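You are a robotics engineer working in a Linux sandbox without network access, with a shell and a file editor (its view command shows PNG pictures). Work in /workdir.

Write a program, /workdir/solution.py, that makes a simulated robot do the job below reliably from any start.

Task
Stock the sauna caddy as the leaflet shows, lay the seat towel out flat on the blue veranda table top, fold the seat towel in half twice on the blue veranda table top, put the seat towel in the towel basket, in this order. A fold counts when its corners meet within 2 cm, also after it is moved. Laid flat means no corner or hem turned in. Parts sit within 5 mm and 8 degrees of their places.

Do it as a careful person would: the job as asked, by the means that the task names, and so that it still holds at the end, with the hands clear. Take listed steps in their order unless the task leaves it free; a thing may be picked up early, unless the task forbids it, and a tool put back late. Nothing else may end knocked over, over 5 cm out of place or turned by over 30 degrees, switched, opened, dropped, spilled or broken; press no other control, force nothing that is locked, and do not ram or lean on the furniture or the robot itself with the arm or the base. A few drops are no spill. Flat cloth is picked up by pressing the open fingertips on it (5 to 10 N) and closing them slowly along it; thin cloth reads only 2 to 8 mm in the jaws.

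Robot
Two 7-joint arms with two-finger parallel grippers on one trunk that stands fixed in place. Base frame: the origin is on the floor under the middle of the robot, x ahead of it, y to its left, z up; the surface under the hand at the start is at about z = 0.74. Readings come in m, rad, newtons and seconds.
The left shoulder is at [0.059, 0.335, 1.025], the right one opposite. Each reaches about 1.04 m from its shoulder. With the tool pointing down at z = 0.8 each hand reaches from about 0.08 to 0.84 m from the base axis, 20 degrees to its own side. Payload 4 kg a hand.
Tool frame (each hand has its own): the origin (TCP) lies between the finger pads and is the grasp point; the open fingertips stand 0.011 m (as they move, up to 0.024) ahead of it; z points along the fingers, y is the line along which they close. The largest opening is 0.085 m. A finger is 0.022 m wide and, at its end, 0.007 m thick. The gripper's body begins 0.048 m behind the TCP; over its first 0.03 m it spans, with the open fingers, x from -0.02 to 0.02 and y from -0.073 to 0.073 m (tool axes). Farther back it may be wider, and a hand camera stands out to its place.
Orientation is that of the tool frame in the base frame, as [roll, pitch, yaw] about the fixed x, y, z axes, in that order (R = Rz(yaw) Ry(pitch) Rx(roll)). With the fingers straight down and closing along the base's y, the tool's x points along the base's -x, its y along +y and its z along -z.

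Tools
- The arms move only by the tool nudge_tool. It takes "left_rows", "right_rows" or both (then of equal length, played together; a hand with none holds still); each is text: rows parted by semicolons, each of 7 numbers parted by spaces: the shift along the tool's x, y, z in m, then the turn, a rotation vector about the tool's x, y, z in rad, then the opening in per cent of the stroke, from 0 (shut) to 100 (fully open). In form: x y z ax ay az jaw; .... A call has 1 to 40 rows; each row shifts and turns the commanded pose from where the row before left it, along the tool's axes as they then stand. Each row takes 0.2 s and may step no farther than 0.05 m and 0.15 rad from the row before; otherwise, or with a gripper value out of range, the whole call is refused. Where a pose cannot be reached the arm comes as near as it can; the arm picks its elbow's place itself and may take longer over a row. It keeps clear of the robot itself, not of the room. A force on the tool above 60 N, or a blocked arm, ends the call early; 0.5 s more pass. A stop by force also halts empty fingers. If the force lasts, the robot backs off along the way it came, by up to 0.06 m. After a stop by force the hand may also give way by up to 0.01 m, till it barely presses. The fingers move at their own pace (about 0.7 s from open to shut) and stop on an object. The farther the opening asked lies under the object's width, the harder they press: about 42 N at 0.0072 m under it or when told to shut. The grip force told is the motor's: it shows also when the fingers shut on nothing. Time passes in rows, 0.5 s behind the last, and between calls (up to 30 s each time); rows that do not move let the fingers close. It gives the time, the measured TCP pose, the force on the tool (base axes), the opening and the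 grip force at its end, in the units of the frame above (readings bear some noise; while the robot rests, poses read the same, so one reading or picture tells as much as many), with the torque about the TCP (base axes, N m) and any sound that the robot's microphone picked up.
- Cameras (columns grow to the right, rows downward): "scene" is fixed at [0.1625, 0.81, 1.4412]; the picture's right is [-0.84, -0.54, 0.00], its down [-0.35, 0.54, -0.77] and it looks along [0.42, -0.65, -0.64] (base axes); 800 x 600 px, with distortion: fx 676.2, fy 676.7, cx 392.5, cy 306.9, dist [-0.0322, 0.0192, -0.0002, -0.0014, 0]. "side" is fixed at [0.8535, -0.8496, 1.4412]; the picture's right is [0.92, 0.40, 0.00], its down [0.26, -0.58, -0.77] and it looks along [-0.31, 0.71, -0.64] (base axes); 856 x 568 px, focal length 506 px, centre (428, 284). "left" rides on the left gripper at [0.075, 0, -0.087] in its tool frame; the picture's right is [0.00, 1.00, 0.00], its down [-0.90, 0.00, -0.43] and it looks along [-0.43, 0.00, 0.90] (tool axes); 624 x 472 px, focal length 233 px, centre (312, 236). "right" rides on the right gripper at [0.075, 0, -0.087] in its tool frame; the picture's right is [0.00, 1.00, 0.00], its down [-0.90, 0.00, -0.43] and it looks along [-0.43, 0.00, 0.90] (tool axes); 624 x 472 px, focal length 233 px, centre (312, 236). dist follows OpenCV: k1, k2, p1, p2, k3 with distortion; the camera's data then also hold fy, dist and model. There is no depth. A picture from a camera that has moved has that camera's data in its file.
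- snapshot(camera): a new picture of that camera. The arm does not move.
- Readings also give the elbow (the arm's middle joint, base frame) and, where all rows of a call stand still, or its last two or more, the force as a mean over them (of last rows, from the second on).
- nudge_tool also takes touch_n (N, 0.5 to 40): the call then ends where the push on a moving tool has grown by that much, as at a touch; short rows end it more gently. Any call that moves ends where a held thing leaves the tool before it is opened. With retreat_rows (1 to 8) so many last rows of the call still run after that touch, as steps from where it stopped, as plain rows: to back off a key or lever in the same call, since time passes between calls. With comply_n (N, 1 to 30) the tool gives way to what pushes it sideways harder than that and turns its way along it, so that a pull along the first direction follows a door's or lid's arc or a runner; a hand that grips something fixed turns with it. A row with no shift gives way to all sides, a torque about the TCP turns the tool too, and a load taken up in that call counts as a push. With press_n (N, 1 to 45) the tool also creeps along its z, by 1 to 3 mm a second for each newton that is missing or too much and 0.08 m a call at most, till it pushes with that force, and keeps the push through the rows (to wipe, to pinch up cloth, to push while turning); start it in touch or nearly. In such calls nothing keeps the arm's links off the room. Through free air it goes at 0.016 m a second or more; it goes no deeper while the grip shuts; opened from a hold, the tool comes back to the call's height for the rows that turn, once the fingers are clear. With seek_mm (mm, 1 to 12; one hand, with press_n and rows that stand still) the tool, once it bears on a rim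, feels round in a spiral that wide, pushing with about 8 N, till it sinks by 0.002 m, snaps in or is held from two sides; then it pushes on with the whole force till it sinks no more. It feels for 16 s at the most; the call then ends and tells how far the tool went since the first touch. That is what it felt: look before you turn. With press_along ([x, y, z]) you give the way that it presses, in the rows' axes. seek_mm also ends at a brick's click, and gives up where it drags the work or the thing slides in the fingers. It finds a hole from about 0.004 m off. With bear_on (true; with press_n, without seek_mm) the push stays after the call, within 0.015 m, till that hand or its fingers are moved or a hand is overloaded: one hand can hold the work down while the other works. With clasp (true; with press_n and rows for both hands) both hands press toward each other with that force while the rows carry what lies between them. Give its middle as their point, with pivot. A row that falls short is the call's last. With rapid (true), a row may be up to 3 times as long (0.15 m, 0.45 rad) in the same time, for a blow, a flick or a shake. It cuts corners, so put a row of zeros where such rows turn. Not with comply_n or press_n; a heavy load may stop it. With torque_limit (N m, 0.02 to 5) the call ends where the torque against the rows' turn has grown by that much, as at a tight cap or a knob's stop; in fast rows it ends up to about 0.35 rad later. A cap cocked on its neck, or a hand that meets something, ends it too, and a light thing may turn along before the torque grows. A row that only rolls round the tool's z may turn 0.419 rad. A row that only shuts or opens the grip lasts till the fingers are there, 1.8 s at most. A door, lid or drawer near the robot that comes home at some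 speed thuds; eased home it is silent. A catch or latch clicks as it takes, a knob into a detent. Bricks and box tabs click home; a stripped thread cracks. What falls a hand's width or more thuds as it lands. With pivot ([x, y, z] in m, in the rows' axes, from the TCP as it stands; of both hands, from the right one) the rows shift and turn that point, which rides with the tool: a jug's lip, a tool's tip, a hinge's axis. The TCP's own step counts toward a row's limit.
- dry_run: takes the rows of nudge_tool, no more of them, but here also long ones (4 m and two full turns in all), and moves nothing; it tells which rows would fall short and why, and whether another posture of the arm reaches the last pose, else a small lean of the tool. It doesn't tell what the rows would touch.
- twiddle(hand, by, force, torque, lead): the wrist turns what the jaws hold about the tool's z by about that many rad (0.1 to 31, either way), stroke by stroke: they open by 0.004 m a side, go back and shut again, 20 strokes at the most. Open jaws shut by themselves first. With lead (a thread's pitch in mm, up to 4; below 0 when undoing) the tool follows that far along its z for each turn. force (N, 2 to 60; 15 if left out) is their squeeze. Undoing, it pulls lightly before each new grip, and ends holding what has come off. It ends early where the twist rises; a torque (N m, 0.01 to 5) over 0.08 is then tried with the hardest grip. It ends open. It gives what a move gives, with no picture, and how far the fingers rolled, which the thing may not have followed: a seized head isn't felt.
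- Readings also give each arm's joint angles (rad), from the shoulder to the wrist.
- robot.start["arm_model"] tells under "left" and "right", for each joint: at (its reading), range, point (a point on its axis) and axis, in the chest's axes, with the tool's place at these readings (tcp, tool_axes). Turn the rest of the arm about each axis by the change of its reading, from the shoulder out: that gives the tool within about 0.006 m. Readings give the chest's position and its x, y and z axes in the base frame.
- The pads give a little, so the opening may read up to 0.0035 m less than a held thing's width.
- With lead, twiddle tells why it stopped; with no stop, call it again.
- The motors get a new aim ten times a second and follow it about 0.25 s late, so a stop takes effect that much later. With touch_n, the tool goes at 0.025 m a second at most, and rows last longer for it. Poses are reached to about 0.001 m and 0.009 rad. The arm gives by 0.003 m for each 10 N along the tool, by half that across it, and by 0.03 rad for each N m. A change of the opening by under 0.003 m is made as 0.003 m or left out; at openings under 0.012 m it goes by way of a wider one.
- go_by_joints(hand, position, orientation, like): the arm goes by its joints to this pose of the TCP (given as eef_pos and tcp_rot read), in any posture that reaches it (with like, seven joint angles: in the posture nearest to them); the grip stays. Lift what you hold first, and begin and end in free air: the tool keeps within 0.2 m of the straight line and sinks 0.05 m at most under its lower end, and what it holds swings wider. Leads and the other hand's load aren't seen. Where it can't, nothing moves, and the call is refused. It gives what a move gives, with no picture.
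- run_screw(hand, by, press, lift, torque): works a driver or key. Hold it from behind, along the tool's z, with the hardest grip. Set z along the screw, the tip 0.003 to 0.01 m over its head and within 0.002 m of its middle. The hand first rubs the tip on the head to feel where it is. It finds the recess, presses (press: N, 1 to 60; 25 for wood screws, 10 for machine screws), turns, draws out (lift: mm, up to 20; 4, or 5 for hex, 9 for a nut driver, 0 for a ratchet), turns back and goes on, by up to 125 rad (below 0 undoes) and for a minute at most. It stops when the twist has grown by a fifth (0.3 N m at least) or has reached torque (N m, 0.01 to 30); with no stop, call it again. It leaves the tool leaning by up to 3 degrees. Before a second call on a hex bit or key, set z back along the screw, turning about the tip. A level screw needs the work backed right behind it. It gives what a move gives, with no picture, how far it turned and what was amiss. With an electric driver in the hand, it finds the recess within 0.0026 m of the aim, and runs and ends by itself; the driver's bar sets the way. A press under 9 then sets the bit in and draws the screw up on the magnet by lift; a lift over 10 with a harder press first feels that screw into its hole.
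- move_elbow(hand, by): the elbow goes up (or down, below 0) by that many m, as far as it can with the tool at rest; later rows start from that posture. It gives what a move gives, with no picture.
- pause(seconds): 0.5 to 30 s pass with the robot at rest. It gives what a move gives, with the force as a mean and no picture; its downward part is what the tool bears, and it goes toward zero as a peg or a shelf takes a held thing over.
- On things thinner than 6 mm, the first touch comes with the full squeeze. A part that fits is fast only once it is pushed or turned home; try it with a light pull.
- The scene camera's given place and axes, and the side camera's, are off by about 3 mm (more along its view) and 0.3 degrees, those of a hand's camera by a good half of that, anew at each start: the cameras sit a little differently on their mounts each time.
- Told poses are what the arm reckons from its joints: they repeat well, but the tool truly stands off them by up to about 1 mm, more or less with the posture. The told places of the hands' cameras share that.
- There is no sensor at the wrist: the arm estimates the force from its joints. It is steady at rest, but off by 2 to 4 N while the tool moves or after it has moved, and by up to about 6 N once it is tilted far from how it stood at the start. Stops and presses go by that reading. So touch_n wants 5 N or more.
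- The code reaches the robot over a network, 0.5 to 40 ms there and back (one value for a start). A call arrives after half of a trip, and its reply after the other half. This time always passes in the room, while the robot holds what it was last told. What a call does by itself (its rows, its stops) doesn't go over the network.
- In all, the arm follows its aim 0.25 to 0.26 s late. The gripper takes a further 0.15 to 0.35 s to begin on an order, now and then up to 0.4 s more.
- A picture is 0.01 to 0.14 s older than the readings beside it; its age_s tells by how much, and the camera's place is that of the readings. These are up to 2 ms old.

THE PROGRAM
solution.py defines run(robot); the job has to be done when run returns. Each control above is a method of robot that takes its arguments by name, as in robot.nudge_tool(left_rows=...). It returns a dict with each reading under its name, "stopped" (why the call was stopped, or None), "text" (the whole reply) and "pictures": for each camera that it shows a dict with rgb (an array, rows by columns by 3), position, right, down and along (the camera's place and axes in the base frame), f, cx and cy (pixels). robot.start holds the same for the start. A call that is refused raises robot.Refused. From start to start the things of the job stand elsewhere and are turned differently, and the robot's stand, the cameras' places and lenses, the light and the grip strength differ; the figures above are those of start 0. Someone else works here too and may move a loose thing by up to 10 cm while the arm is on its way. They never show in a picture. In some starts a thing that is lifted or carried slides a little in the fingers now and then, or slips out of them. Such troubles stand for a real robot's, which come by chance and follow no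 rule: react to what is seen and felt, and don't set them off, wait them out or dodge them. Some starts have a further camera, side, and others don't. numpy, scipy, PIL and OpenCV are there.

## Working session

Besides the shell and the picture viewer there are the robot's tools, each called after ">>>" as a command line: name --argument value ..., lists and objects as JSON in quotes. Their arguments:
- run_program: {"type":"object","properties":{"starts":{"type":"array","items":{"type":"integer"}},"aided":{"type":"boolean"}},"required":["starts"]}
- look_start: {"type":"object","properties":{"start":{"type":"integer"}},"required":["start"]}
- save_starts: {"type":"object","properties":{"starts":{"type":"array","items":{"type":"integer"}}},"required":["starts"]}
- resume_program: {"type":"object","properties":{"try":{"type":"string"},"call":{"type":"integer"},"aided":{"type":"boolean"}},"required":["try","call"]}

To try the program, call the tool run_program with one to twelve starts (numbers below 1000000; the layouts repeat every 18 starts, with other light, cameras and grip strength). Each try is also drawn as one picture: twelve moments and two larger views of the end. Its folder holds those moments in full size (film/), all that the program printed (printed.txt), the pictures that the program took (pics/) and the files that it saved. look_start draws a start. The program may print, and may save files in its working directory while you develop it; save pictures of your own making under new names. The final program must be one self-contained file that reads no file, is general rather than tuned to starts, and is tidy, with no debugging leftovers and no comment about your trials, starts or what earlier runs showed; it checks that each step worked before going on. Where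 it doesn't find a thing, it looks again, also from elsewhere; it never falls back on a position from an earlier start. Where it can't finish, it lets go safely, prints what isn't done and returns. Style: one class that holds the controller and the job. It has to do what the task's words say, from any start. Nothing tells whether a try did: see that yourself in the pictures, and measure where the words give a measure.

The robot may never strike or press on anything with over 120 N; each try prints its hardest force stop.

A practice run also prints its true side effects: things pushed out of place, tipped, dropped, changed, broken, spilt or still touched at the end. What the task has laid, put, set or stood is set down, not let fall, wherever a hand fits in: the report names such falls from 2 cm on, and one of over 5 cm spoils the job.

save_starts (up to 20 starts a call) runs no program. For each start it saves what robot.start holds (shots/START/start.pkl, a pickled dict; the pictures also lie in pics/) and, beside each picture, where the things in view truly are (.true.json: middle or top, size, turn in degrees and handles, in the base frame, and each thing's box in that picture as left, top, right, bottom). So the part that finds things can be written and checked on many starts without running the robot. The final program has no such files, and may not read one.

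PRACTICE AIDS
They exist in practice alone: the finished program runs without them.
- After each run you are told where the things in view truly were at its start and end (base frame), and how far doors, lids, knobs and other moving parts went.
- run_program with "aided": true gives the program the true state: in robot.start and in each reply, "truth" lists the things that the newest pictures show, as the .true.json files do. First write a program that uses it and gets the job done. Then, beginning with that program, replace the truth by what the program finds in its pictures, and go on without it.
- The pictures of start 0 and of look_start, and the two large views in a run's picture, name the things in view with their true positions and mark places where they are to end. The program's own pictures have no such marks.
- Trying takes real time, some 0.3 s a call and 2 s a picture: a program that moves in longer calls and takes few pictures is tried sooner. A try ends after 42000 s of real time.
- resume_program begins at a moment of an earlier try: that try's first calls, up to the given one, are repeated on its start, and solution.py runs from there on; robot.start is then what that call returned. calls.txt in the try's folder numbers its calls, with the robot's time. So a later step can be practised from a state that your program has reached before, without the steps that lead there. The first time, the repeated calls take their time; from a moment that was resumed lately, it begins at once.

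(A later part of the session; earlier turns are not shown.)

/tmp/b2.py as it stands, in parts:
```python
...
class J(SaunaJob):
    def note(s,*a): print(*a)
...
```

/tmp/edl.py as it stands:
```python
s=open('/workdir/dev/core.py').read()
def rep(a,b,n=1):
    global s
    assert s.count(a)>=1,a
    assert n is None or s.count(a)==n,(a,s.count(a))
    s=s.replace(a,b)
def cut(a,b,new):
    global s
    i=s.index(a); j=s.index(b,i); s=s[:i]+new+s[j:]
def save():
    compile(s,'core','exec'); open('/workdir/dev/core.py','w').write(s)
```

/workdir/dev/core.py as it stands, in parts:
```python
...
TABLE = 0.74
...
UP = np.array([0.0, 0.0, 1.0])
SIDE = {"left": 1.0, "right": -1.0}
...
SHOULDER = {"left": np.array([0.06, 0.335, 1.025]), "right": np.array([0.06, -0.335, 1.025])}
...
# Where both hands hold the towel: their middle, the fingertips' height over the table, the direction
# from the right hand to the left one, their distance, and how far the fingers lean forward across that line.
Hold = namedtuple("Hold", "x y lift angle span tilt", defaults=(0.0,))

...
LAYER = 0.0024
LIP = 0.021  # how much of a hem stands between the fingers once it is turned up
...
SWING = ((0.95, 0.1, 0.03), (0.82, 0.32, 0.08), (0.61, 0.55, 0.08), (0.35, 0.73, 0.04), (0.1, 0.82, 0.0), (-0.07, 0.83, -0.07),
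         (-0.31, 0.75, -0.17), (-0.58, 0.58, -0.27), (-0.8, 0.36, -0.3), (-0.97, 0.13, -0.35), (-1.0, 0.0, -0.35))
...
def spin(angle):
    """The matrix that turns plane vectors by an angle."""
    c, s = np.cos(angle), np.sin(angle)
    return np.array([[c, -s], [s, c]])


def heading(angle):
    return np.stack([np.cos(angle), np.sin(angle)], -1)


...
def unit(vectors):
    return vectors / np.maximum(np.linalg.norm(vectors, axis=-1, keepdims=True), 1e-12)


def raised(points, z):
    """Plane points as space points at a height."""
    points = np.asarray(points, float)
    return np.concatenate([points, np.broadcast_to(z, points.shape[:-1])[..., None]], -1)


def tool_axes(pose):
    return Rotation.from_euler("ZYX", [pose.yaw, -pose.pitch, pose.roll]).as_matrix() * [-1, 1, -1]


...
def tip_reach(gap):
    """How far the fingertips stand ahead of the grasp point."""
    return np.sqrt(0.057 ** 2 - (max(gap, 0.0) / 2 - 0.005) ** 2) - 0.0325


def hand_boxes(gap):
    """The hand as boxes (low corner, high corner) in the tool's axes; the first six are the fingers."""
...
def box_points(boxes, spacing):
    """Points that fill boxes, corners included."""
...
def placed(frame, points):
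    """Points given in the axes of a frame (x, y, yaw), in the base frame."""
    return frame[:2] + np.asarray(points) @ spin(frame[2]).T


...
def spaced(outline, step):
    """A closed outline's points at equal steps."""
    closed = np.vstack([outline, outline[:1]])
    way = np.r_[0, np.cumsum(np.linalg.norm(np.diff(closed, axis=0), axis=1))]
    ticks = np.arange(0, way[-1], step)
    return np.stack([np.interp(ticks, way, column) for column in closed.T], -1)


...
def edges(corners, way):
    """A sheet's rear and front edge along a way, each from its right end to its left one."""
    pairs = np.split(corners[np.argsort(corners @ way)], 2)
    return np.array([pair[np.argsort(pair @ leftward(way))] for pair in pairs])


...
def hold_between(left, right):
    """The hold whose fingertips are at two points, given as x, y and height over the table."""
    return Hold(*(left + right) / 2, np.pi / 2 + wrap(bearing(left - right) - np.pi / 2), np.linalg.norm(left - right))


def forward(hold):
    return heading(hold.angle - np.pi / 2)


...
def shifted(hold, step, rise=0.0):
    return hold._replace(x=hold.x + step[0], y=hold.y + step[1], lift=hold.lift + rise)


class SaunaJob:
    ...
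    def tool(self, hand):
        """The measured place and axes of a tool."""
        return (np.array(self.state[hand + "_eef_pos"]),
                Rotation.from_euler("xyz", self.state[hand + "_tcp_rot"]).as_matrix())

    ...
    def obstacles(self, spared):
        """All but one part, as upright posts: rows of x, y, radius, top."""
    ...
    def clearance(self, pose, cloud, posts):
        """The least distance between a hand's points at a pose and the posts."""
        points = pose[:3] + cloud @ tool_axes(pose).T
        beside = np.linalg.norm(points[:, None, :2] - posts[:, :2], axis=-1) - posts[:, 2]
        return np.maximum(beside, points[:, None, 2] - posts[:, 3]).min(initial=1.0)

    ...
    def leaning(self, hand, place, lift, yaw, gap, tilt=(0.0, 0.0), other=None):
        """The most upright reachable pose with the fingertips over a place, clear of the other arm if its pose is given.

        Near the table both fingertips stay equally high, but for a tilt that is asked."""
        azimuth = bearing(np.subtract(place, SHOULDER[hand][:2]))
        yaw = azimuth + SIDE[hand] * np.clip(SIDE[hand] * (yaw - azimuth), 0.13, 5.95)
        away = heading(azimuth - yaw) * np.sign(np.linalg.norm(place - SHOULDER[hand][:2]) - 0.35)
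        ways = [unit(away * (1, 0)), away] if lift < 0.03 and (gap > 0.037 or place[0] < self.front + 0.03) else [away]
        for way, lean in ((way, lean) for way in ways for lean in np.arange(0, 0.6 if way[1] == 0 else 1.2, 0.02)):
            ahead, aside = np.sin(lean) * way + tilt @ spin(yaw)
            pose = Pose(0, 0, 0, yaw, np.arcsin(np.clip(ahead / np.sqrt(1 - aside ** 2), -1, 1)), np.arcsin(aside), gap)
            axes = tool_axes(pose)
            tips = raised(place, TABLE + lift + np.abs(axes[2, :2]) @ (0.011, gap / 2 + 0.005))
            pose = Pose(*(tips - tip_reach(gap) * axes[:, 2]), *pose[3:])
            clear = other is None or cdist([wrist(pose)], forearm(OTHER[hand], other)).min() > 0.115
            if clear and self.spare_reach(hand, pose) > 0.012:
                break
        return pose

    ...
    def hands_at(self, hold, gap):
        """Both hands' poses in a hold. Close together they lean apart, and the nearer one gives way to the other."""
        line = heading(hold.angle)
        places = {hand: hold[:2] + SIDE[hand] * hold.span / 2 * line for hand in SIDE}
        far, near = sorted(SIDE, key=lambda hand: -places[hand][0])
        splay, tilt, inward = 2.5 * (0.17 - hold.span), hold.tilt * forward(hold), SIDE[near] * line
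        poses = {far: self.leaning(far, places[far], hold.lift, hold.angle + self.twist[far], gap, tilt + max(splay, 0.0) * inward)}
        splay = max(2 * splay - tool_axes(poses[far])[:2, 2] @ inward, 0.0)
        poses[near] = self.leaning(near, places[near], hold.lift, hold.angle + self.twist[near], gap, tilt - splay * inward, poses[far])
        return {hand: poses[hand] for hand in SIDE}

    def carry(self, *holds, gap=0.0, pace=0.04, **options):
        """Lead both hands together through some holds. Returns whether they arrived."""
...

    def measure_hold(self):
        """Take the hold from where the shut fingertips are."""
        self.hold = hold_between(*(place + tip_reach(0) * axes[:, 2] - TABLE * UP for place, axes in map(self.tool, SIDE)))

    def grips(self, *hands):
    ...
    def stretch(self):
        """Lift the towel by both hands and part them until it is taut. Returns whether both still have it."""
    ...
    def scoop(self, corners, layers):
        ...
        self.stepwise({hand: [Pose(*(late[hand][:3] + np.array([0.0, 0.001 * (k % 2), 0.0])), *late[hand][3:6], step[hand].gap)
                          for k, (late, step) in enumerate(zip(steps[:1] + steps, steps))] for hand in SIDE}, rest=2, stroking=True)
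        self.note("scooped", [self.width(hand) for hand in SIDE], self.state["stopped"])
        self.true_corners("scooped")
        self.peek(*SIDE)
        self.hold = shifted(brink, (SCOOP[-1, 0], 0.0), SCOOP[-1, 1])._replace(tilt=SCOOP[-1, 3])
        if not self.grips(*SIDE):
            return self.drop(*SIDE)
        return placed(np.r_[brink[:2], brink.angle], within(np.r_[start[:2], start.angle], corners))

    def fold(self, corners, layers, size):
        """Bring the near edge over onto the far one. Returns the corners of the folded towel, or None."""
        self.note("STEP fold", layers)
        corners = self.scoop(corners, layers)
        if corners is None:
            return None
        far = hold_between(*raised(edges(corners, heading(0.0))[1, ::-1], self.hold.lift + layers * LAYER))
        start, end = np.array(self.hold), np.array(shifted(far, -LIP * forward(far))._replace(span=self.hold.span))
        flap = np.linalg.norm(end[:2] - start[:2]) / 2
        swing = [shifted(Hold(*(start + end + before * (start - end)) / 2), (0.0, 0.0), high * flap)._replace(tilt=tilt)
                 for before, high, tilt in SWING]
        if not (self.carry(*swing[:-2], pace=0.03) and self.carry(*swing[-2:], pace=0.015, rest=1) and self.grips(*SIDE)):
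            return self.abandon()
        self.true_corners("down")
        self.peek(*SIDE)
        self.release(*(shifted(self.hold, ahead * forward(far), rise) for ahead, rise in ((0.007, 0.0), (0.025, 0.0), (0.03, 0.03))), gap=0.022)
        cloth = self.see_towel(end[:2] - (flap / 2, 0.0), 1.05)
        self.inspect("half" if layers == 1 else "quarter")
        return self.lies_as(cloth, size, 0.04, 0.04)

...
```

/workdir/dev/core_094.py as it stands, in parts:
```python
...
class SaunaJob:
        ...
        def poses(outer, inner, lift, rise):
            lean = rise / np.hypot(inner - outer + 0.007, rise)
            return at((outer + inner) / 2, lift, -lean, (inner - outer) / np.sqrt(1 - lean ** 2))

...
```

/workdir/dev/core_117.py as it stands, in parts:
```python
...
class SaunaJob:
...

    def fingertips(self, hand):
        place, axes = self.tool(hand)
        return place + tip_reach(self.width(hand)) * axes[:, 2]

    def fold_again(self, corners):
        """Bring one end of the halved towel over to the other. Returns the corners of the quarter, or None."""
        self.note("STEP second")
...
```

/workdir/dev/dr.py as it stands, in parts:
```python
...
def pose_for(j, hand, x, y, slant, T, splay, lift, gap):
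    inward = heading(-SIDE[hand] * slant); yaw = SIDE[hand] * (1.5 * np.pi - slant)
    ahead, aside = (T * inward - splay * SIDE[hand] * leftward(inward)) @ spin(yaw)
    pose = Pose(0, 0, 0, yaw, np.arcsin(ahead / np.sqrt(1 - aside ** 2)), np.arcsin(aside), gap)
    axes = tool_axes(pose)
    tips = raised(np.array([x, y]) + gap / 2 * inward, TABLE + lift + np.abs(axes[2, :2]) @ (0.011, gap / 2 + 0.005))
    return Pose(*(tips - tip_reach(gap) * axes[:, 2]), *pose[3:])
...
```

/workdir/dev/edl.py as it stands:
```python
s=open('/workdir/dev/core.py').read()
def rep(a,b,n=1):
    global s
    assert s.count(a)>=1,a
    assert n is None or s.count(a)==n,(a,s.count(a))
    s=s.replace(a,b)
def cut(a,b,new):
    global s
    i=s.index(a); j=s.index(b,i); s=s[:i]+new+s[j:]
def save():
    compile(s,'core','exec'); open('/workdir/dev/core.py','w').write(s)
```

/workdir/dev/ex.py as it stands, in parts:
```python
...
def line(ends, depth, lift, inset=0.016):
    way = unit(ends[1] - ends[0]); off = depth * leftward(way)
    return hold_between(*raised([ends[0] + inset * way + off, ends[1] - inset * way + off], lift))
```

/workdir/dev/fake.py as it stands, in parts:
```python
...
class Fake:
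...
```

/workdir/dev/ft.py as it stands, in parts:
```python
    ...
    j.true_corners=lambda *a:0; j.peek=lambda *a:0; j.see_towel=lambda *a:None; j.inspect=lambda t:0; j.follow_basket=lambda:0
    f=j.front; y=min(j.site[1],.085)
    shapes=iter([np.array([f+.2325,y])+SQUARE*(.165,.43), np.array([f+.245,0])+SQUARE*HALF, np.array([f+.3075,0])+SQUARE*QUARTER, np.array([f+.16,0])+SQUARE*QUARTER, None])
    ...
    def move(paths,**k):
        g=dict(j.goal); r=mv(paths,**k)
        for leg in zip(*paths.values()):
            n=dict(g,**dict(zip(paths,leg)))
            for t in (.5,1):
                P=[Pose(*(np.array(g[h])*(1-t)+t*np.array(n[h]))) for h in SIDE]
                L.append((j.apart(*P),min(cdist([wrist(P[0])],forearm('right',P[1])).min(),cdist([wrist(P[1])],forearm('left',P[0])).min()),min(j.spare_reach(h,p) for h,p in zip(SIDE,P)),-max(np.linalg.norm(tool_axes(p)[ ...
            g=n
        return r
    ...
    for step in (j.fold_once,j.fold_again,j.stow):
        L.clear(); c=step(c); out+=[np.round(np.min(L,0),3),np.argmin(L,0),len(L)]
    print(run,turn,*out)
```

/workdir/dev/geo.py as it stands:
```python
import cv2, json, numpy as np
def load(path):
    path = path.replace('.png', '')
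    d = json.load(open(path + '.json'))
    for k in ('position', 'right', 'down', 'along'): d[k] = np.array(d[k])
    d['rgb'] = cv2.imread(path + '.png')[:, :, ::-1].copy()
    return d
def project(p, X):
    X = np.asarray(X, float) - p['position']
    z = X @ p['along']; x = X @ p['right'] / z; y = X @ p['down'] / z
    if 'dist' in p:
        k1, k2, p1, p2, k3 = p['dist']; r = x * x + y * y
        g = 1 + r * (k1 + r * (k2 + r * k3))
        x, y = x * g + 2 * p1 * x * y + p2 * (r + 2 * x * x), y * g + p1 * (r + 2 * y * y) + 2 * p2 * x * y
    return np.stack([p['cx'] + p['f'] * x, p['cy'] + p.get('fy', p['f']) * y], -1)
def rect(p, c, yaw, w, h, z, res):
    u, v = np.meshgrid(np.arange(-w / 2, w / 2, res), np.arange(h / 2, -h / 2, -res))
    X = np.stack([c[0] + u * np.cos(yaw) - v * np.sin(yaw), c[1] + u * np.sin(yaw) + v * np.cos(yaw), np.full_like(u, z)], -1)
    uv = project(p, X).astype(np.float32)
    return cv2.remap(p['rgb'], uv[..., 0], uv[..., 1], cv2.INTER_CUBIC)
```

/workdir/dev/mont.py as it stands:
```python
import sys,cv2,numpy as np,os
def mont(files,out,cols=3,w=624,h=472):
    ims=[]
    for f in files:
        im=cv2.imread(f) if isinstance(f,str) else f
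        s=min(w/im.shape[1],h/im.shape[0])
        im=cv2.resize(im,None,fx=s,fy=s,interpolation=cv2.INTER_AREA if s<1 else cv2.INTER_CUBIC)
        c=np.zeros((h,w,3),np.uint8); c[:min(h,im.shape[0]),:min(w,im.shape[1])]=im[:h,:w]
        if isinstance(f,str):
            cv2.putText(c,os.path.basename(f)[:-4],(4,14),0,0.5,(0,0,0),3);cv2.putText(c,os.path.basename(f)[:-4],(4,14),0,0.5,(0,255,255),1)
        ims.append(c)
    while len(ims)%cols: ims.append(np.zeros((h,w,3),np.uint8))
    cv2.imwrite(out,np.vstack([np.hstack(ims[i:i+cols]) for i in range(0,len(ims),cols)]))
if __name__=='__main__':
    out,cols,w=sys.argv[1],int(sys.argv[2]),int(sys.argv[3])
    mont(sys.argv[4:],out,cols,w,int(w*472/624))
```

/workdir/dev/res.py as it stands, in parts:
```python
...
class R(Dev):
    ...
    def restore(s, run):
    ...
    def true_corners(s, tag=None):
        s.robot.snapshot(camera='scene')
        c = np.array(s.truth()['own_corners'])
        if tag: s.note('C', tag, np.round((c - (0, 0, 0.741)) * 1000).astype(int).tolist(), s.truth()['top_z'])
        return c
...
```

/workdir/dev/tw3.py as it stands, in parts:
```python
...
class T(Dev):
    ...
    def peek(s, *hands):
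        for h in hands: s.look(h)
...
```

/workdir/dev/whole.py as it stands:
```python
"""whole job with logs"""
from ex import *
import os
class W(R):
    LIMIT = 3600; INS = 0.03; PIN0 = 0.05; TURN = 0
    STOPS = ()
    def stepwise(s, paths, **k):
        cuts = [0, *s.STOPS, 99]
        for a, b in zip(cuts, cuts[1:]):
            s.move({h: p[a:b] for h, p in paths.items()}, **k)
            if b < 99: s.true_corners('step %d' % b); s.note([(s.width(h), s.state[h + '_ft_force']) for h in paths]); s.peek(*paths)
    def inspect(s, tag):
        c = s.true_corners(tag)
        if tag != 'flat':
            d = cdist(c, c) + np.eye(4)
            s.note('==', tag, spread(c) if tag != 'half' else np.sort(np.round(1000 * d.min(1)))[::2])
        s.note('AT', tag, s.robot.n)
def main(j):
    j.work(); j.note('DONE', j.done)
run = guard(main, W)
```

View /workdir/v/a.png

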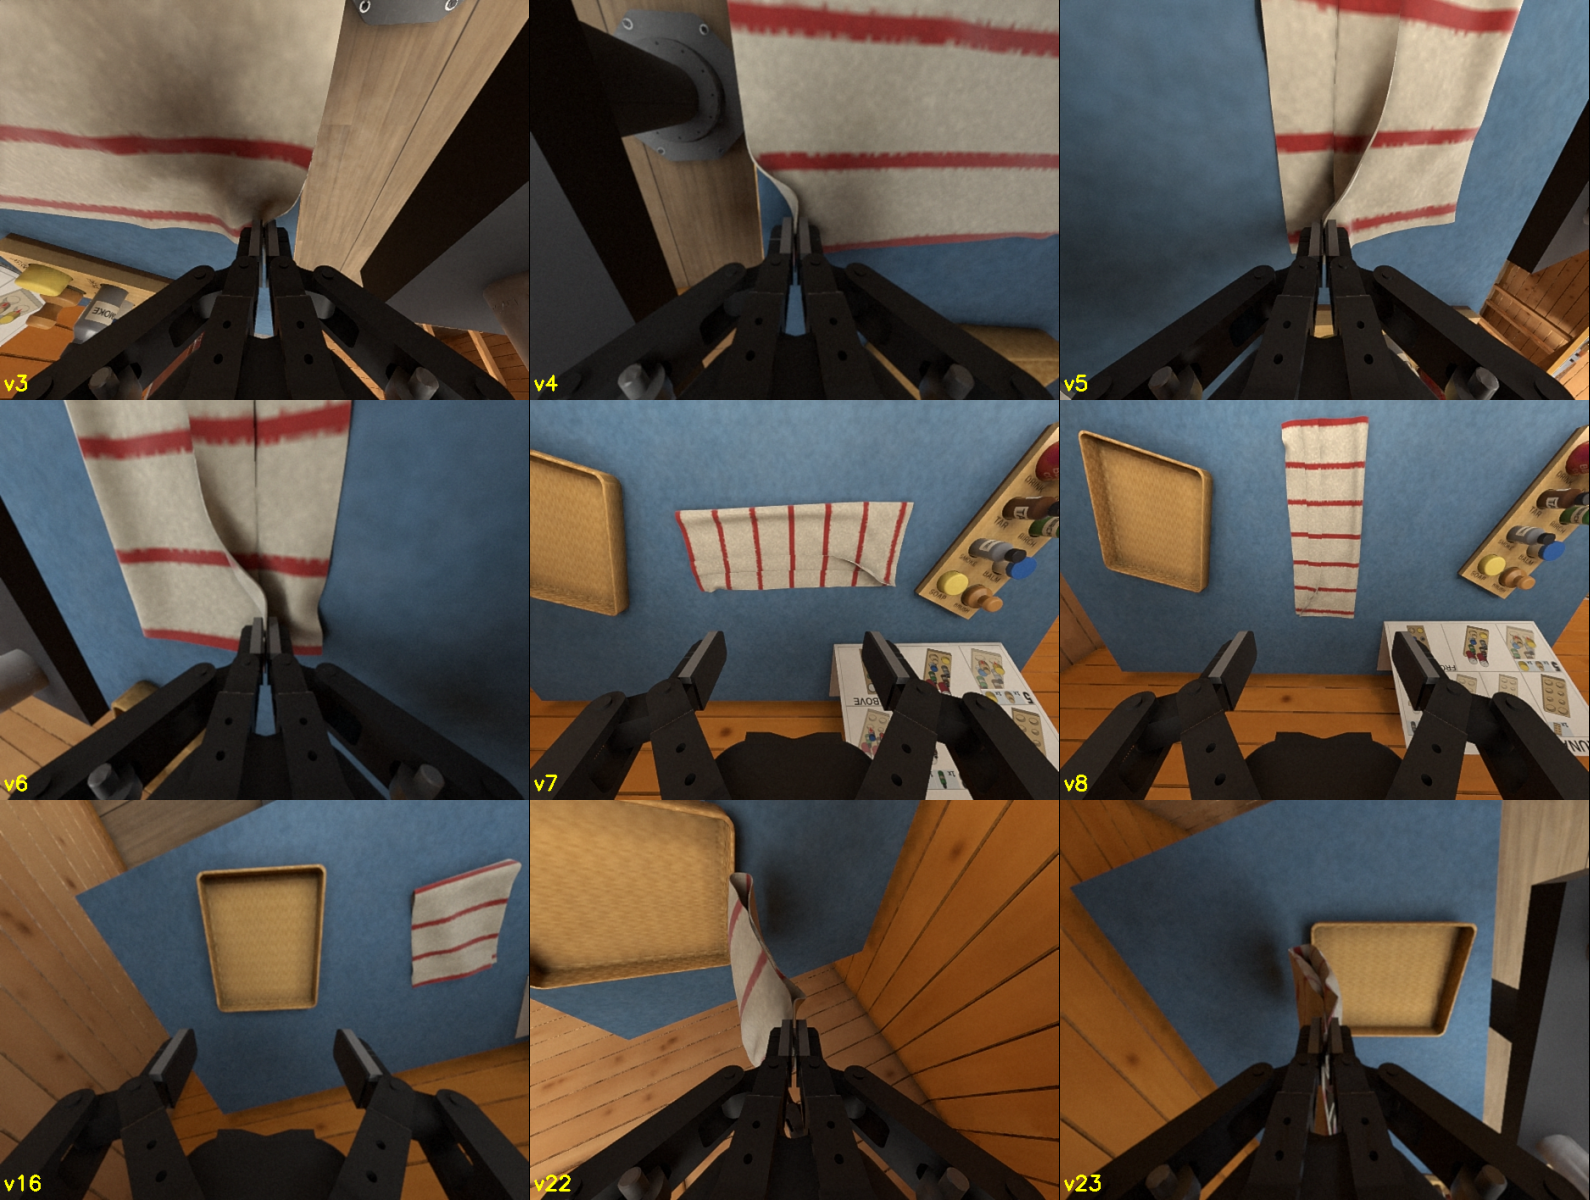

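```bash
cd /workdir/dev
cat > e1.py <<'E'
from edl import *
rep('''their distance, and how far the fingers lean forward across that line.
Hold = namedtuple("Hold", "x y lift angle span tilt", defaults=(0.0,))''', '''their distance, and how far the fingers lean forward and toward each other.
Hold = namedtuple("Hold", "x y lift angle span tilt splay", defaults=(0.0, 0.0))''')
rep("ahead, aside = np.sin(lean) * way + tilt @ spin(yaw)\n", "slope = np.sin(lean) * way + tilt @ spin(yaw)\n            ahead, aside = unit(slope) * min(np.linalg.norm(slope), 0.94)\n")
rep("np.arcsin(np.clip(ahead / np.sqrt(1 - aside ** 2), -1, 1))", "np.arcsin(ahead / np.sqrt(1 - aside ** 2))")
rep("tilt + max(splay, 0.0) * inward)}", "tilt + max(splay, hold.splay) * inward)}")
rep("tool_axes(poses[far])[:2, 2] @ inward, 0.0)", "tool_axes(poses[far])[:2, 2] @ inward, hold.splay)")
rep('''        return placed(np.r_[brink[:2], brink.angle], within''', '''        self.carry(shifted(self.hold, (0.03, 0.0), 0.045)._replace(tilt=0.05, splay=self.SPLAY), pace=0.02, rest=1)
        self.carry(self.hold._replace(span=self.hold.span + 0.032), touch_n=5)
        taut = np.linalg.norm(self.fingertips("left") - self.fingertips("right"))
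        self.note("taut", round(taut - start.span, 4), self.state["stopped"], [self.state[hand + "_ft_force"] for hand in SIDE])
        self.hold = self.hold._replace(span=taut - 0.002)
        self.true_corners("taut")
        self.peek(*SIDE)
        return placed(np.r_[brink[:2], brink.angle], within''')
rep('''        self.hold = hold_between(*(place + tip_reach(0) * axes[:, 2] - TABLE * UP for place, axes in map(self.tool, SIDE)))
''', '''        self.hold = hold_between(*map(self.fingertips, SIDE))
''')
rep('''    def measure_hold(self):''', '''    def fingertips(self, hand):
        """Where a hand's shut fingertips are, as x, y and height over the table."""
        place, axes = self.tool(hand)
        return place + tip_reach(0) * axes[:, 2] - TABLE * UP

    def measure_hold(self):''')
cut("        far = hold_between(*raised(edges(corners, heading(0.0))[1, ::-1]", "        if not (self.carry(*swing[:-2]", '''        far = hold_between(*raised(edges(corners, heading(0.0))[1, ::-1], self.LOW + layers * LAYER))
        start, end = np.array(self.hold), np.array(shifted(far, -LIP * forward(far))._replace(span=self.hold.span, splay=self.hold.splay))
        flap = np.linalg.norm(end[:2] - start[:2]) / 2 + 0.015
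        swing = [Hold(*(end + min(1.0, 0.55 * (1 + before)) * (start - end)))._replace(lift=far.lift + high * flap, tilt=tilt)
                 for before, high, tilt in SWING]
''')
cut("SWING = ", "READY =", '''SWING = ((0.61, 0.55, 0.05), (0.35, 0.73, 0.03), (0.1, 0.82, 0.0), (-0.1, 0.83, -0.07), (-0.35, 0.75, -0.17), (-0.6, 0.58, -0.3),
         (-0.82, 0.36, -0.42), (-0.97, 0.13, -0.55), (-1.0, 0.0, -0.55))
''')
save()
E
python3 e1.py; sed -i 's/TURN = 0/SPLAY = 0.3; LOW = 0.009/' whole.py; python3 ft.py 113_start58 113_start56 113_start57 113_start54;  echo "[dict(FROM='113_start58', DO='once again')]" > variants.txt; echo 0 > count.txt
```

```text
113_start58 0 [ 0.113  0.225  0.008 -0.626] [ 41  41  40 117] 144 [ 0.027  0.145  0.013 -0.505] [139  55 233 221] 248 [ 0.027  0.173 -0.123 -0.94 ] [ 75  49 222 221] 248
113_start56 0 [ 0.096  0.18   0.01  -0.626] [ 43  45  80 119] 146 [ 0.023  0.17   0.011 -0.564] [141  55 155 223] 250 [ 0.023  0.176  0.011 -0.66 ] [ 77  51  91 189] 252
113_start57 0 [ 0.099  0.207  0.006 -0.626] [ 43  43  80 119] 146 [ 0.027  0.145  0.013 -0.505] [141  57 235 223] 250 [ 0.027  0.173  0.012 -0.353] [ 75  49 177 209] 236
113_start54 0 [ 0.166  0.37   0.012 -0.479] [ 54  15 119 109] 142 [ 0.027  0.12   0.012 -0.537] [141  51 215 239] 250 [ 0.027  0.17   0.008 -0.762] [ 73  47   5 183] 246
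```

>>> resume_program --try "113_start58" --call 213 --aided true

```text
start 58: the program ran to its end; ended at 496 s after 80 calls; force stops 0; side effects: none; picture: runs/124_start58/film.png
truly, at the start (base frame, m): sauna caddy middle [0.492, 0.472, 0.751], turned 64.0 degrees; brown scent bottle middle [0.674, 0.213, 0.785], turned 88.0 degrees; green scent bottle middle [0.622, 0.141, 0.785], turned -108.0 degrees; grey scent bottle middle [0.534, 0.16, 0.785], turned 113.0 degrees; foot balm pot middle [0.396, 0.123, 0.766], turned 169.0 degrees; round yellow soap middle [0.348, 0.047, 0.758], turned -174.0 degrees; round bath brush middle [0.362, 0.207, 0.773], turned -112.0 degrees; berry cordial can middle [0.523, 0.257, 0.786], turned -95.0 degrees; berry cordial can middle [0.642, 0.049, 0.786], turned -125.0 degrees; seat towel middle [0.446, -0.065, 0.759], its own corners [[0.456, 0.04, 0.741], [0.511, -0.108, 0.741], [0.392, -0.18, 0.742], [0.347, -0.013, 0.756]], 27% lying open; blue veranda table top top [0.62, 0.0, 0.74], turned -90.0 degrees; towel basket top [0.488, -0.379, 0.745], turned -107.0 degrees; towel basket middle [0.488, -0.379, 0.76], turned -107.0 degrees; sauna caddy leaflet middle [0.845, 0.383, 0.873], turned -89.0 degrees
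truly, at the end (base frame, m): sauna caddy middle [0.492, 0.472, 0.751], turned 64.0 degrees; brown scent bottle middle [0.438, 0.459, 0.793], turned 57.0 degrees; grey scent bottle middle [0.506, 0.426, 0.793], turned 113.0 degrees; foot balm pot middle [0.537, 0.488, 0.774], turned 168.0 degrees; round yellow soap middle [0.576, 0.392, 0.766], turned -174.0 degrees; round bath brush middle [0.606, 0.454, 0.781], turned -112.0 degrees; berry cordial can middle [0.369, 0.492, 0.794], turned -94.0 degrees; berry cordial can middle [0.399, 0.556, 0.794], turned 167.0 degrees; seat towel middle [0.599, 0.006, 0.744], its own corners [[0.702, -0.076, 0.741], [0.703, -0.075, 0.743], [0.697, -0.078, 0.745], [0.702, -0.063, 0.741]], 26% lying open; blue veranda table top top [0.62, 0.0, 0.74], turned -90.0 degrees; towel basket top [0.488, -0.379, 0.745], turned -107.0 degrees; towel basket middle [0.488, -0.379, 0.76], turned -107.0 degrees
```

```bash
cd /workdir; d=$(ls -d runs/*/ | tail -1); echo $d; cut -c1-250 $d/log.txt | tail -n +9 | grep -v "T round\|levels\|slid\| AT "; python3 dev/rd.py $d 4 400 5 6 7 8 9 15 16 17 18 19
```

```text
runs/124_start58/
[3 v0 t362 r6] STEP fold 1
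[11 v0 t378 r38] C pulled [[261, 292, 0], [262, -132, -3], [595, -139, 0], [596, 286, 0]] 0.749
[14 v2 t387 r76] scooped [0.0016, 0.0016] None
[15 v2 t387 r77] C scooped [[292, 280, 33], [290, -116, 37], [593, -139, 0], [596, 286, 0]] 0.778
[19 v4 t391 r101] taut 0.0287 None [[1.1, -4.0, 0.2], [-0.9, 3.3, -0.5]]
[20 v4 t391 r102] C taut [[324, 303, 66], [325, -138, 82], [595, -139, 0], [595, 286, 0]] 0.823
[25 v6 t396 r138] C down [[579, 291, 22], [581, -148, 33], [604, -139, 0], [591, 283, 0]] 0.774
[31 v8 t404 r157] HOME left [-0.925, 0.635, -1.834, 1.531, 0.623, 1.754, 2.105]
[32 v8 t408 r160] HOME right [-1.005, 0.419, -1.599, 1.532, 0.419, 1.616, 2.365]
[36 v9 t413 r167] C half [[601, 284, 0], [599, -147, 3], [606, -140, 0], [590, 282, 0]] 0.759
[36 v9 t413 r167] == half [10. 11.]
[36 v9 t413 r167] sheet [11. -1.  4. -2.] stray 9.0 area 1.028
[36 v9 t413 r167] STEP turn True {'left': 0.0, 'right': -3.141592653589793}
[47 v10 t442 r237] sheet [ 3.  2.  9. -0.] stray 9.6 area 1.034
[48 v10 t442 r238] C half [[737, -82, 0], [306, -77, 4], [311, -84, 0], [736, -72, 0]] 0.758
[48 v10 t442 r238] == half [ 9. 10.]
[48 v10 t442 r238] STEP fold 2
[56 v10 t463 r277] C pulled [[700, -75, 0], [265, -77, 4], [270, -83, 0], [698, -65, 0]] 0.759
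[59 v12 t469 r308] scooped [0.0023, 0.0023] None
[60 v12 t469 r309] C scooped [[699, -75, 0], [292, -77, 23], [292, -85, 16], [698, -65, 0]] 0.772
[64 v14 t472 r330] taut 0.0028 stopped in row 1 (left hand): the force on the tool changed by as much as was asked; the commanded pose now lies on the row's line, as far along as the tool got [[1.7, -1.5, 0.2], [-0.2, 2.0, 0.4]]
[65 v14 t472 r331] C taut [[699, -75, 0], [326, -79, 68], [325, -85, 60], [698, -65, 0]] 0.82
[70 v16 t478 r376] C down [[700, -72, 0], [677, -78, 23], [675, -83, 15], [698, -63, 0]] 0.78
[76 v18 t490 r401] HOME left [-1.007, 0.408, -1.576, 1.529, 0.403, 1.609, 2.389]
[80 v19 t496 r408] C quarter [[702, -76, 0], [703, -75, 2], [697, -78, 4], [702, -63, 0]] 0.759
[80 v19 t496 r408] == quarter 16
[80 v19 t496 r408] sheet [5. 7. 7. 5.] stray 6.9 area 1.079
```

View /workdir/v/a.png

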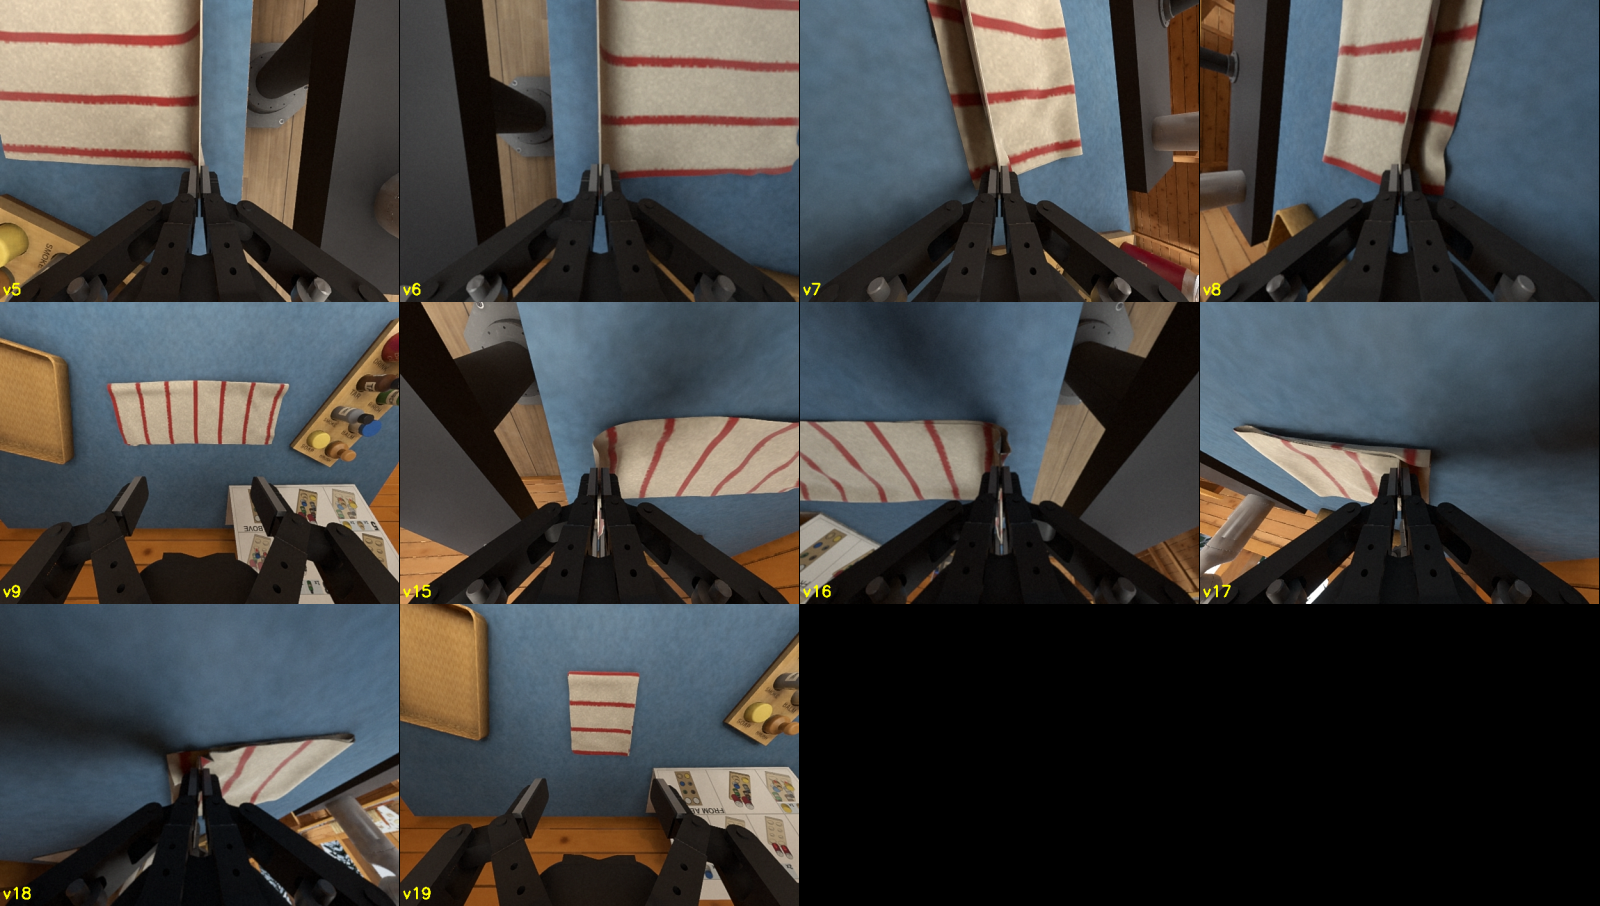

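```bash
cd /workdir/dev
cat > e1.py <<'E'
from edl import *
cut("        self.carry(shifted(self.hold, (0.03, 0.0), 0.045)", '        self.true_corners("taut")', '''        self.carry(shifted(self.hold, (0.03, 0.0), 0.045)._replace(span=1.05 * start.span, tilt=0.05, splay=0.3), pace=0.02)
''')
rep("np.sign(np.linalg.norm(place - SHOULDER[hand][:2]) - 0.35)", "np.sign(np.linalg.norm(place - 0.32 * np.array(tilt) - SHOULDER[hand][:2]) - 0.35)")
save()
E
python3 e1.py; sed -n '/def obstacles/,/def plan_grip/p' core.py; python3 - <<'E'
s=open('/workdir/dev/ft.py').read()
s=s.replace("for p in P)))\n", "for p in P),min(j.clearance(p,box_points(hand_boxes(p.gap),.015),j.obstacles(None)) if p.z<.85 and p.x>f+.07 else 1 for p in P)))\n")
s=s.replace("out+=[np.round(np.min(L,0),3),np.argmin(L,0),len(L)]","out+=[np.round(1000*np.min(L,0)).astype(int)]").replace("print(run,turn,*out)","print(run,f,*out)").replace("f=j.front;","f=round(j.front,3);")
open('/workdir/dev/ft.py','w').write(s)
E
ALL="113_start54 113_start55 113_start56 113_start57 113_start58 113_start59 093_start42 093_start43 113_start62 113_start63 093_start46 113_start65 093_start48 113_start67 113_start68 093_start51 093_start52"; echo $ALL > all.txt; nproc; echo $ALL | xargs -n 3 -P 6 python3 ft.py
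```

```text
    def obstacles(self, spared):
        """All but one part, as upright posts: rows of x, y, radius, top."""
        posts = [(*place, radius(part), TABLE + height(part)) for part, place in self.loose.items() if part != spared]
        posts += [(*placed(self.caddy, part.hole), radius(part), CADDY_FLOOR + height(part))
                  for part in self.stocked if part != spared]
        if self.leaflet is not None:
            face = plane_grid((0.0, -0.21), (0.181, 0.211), 0.015).reshape(-1, 2)
            posts += list(np.c_[placed(self.leaflet, face), np.full(len(face), 0.01), TABLE + 0.015 + 1.45 * face[:, 0]])
        if self.basket is not None:
            posts += [(*place, 0.005, TABLE + BASKET[2]) for place in spaced(placed(self.basket, SQUARE * BASKET[:2]), 0.01)]
            posts += [(*place, 0.003, CADDY_TOP) for place in spaced(placed(self.caddy, SQUARE * CADDY_SIZE), 0.01)]
        return np.array(posts).reshape(-1, 4)

    def clearance(self, pose, cloud, posts):
        """The least distance between a hand's points at a pose and the posts."""
        points = pose[:3] + cloud @ tool_axes(pose).T
        beside = np.linalg.norm(points[:, None, :2] - posts[:, :2], axis=-1) - posts[:, 2]
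        return np.maximum(beside, points[:, None, 2] - posts[:, 3]).min(initial=1.0)

    def plan_grip(self, part, foot, pitches, play):
2
093_start51 0.373 [ 166  370   12 -479   27] [  27  125   12 -546  -10] [  27  170    8 -774    2]
093_start52 0.226 [  96  181   11 -626   23] [  23  168   12 -557   -9] [  23  176   12 -552    2]
093_start48 0.226 [ 100  186    9 -626   10] [  23  168   12 -557    0] [  23  176   12 -537    1]
113_start67 0.277 [ 117  231   10 -626   19] [  27  144   12 -505    1] [  27  173   12 -528    4]
113_start68 0.274 [  99  207    8 -626   23] [  27  145   12 -506   20] [  27  173   12 -584    2]
113_start54 0.373 [ 166  370   13 -479   23] [  27  120   12 -546   -1] [  27  170    8 -794    2]
113_start55 0.322 [ 133  276   12 -573   26] [  27  134   12 -502   17] [  27  170   13 -852   -1]
113_start56 0.223 [  96  180    9 -626   27] [  23  170   11 -558   -9] [  23  176   11 -674    2]
113_start57 0.274 [  99  207    8 -626   14] [  27  145   12 -506   44] [  27  173   12 -365    2]
113_start58 0.274 [ 113  225    8 -626   44] [  27  145   12 -506   29] [  27  173   12 -644    2]
113_start59 0.322 [ 141  300   12 -576   10] [  27  134   12 -502    8] [  27  170   12 -475   10]
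093_start42 0.226 [  95  181    6 -626   25] [  23  168   12 -557   -4] [  23  176   12 -602    2]
093_start43 0.226 [  99  179    9 -626   17] [  23  168   12 -557   -1] [  23  176   12 -598    2]
113_start62 0.277 [ 117  236   11 -626   20] [  27  144   12 -505  -10] [  27  173   12 -711    2]
113_start63 0.331 [ 147  319   12 -560   -6] [  27  132   12 -505   12] [  27  170   12 -555    2]
093_start46 0.271 [  99  207    7 -626   23] [  27  147   13 -510    9] [  27  173   13 -519    2]
113_start65 0.274 [ 117  230    7 -626   38] [  27  145   12 -506   -9] [  27  173   12 -823    2]
```

```bash
cd /workdir/dev; cat > rm.py <<'E'
from fake import *
from whole import W
os.chdir('/tmp')
for run in open('/workdir/dev/all.txt').read().split():
    j=W(Fake()); j.restore(run); f=j.front
    def room(c,size): return np.round(1000*j.room(np.array(c)+spaced(SQUARE*size,0.01)).min(0)[1:]).astype(int)
    play=max(0,.5*(f-.225))+.06; y=np.clip(j.site[1],-play,play)
    ring=np.array([f+.23,y])+0.235*heading(np.arange(0,6.3,.05))
    print(run,round(f,3),'leaf',np.round([j.leaflet[0]-f,*j.leaflet[1:]],2),'y',round(y,3),'flat',room((f+.152,y),(.33,.43)),'half0',room((f+.23,0),HALF),'half-.03',room((f+.23,-.03),HALF),'ring',np.round(1000*j.room(ring).min(0)[1:]).astype(int))
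E
python3 rm.py
```

```text
113_start54 0.373 leaf [ 0.45  0.32 -0.02] y 0.0 flat [ 90 101 125] half0 [222 224  26] half-.03 [192 254  56] ring [71 90  6]
113_start55 0.322 leaf [0.48 0.17 0.03] y -0.06 flat [ 50  60 167] half0 [240 132  41] half-.03 [210 162  42] ring [32 40 25]
113_start56 0.223 leaf [0.45 0.29 0.02] y 0.01 flat [ 79 108 132] half0 [201 251   7] half-.03 [171 281  28] ring [ 63 111   0]
113_start57 0.274 leaf [0.46 0.49 0.17] y 0.085 flat [ 32 130 169] half0 [ 80 347 204] half-.03 [ 50 377 233] ring [ 12 140  91]
113_start58 0.274 leaf [0.48 0.39 0.03] y 0.045 flat [ 61  77 163] half0 [148 254 103] half-.03 [118 284 131] ring [63 73 50]
113_start59 0.322 leaf [0.47 0.23 0.04] y 0.035 flat [ 50  64 148] half0 [148 231  28] half-.03 [118 261  29] ring [33 48  9]
093_start42 0.226 leaf [0.45 0.41 0.01] y 0.04 flat [ 90 122 133] half0 [164 293 123] half-.03 [134 323 153] ring [ 81 104  40]
093_start43 0.226 leaf [0.46 0.3  0.08] y 0.025 flat [ 82  84 146] half0 [185 240  33] half-.03 [155 270  51] ring [66 65 19]
113_start62 0.277 leaf [ 0.44  0.29 -0.13] y 0.015 flat [ 78 123  96] half0 [195 270   0] half-.03 [166 300  22] ring [ 85 106   0]
113_start63 0.331 leaf [0.47 0.33 0.02] y 0.03 flat [ 41  54 157] half0 [143 216  51] half-.03 [113 246  75] ring [31 35 27]
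093_start46 0.271 leaf [ 0.45  0.39 -0.03] y 0.083 flat [ 45 168 131] half0 [ 94 376  96] half-.03 [ 64 406 126] ring [ 26 161   4]
113_start65 0.274 leaf [ 0.46  0.23 -0.09] y 0.025 flat [ 80 116 127] half0 [187 273   0] half-.03 [157 303   0] ring [64 99  0]
093_start48 0.226 leaf [0.45 0.36 0.03] y 0.015 flat [ 64  76 139] half0 [168 211  71] half-.03 [138 241 100] ring [57 72 31]
113_start67 0.277 leaf [0.45 0.26 0.07] y -0.025 flat [ 37  48 141] half0 [194 155  21] half-.03 [164 185  24] ring [20 29 16]
113_start68 0.274 leaf [0.46 0.44 0.04] y 0.085 flat [ 41 107 152] half0 [ 89 324 151] half-.03 [ 59 354 180] ring [ 23 104  47]
093_start51 0.373 leaf [ 0.42  0.23 -0.09] y -0.005 flat [53 63 81] half0 [191 191   0] half-.03 [161 221   0] ring [46 62  0]
093_start52 0.226 leaf [ 0.44  0.27 -0.03] y 0.01 flat [ 83 163 121] half0 [202 305   0] half-.03 [172 335   4] ring [ 71 145   0]
```

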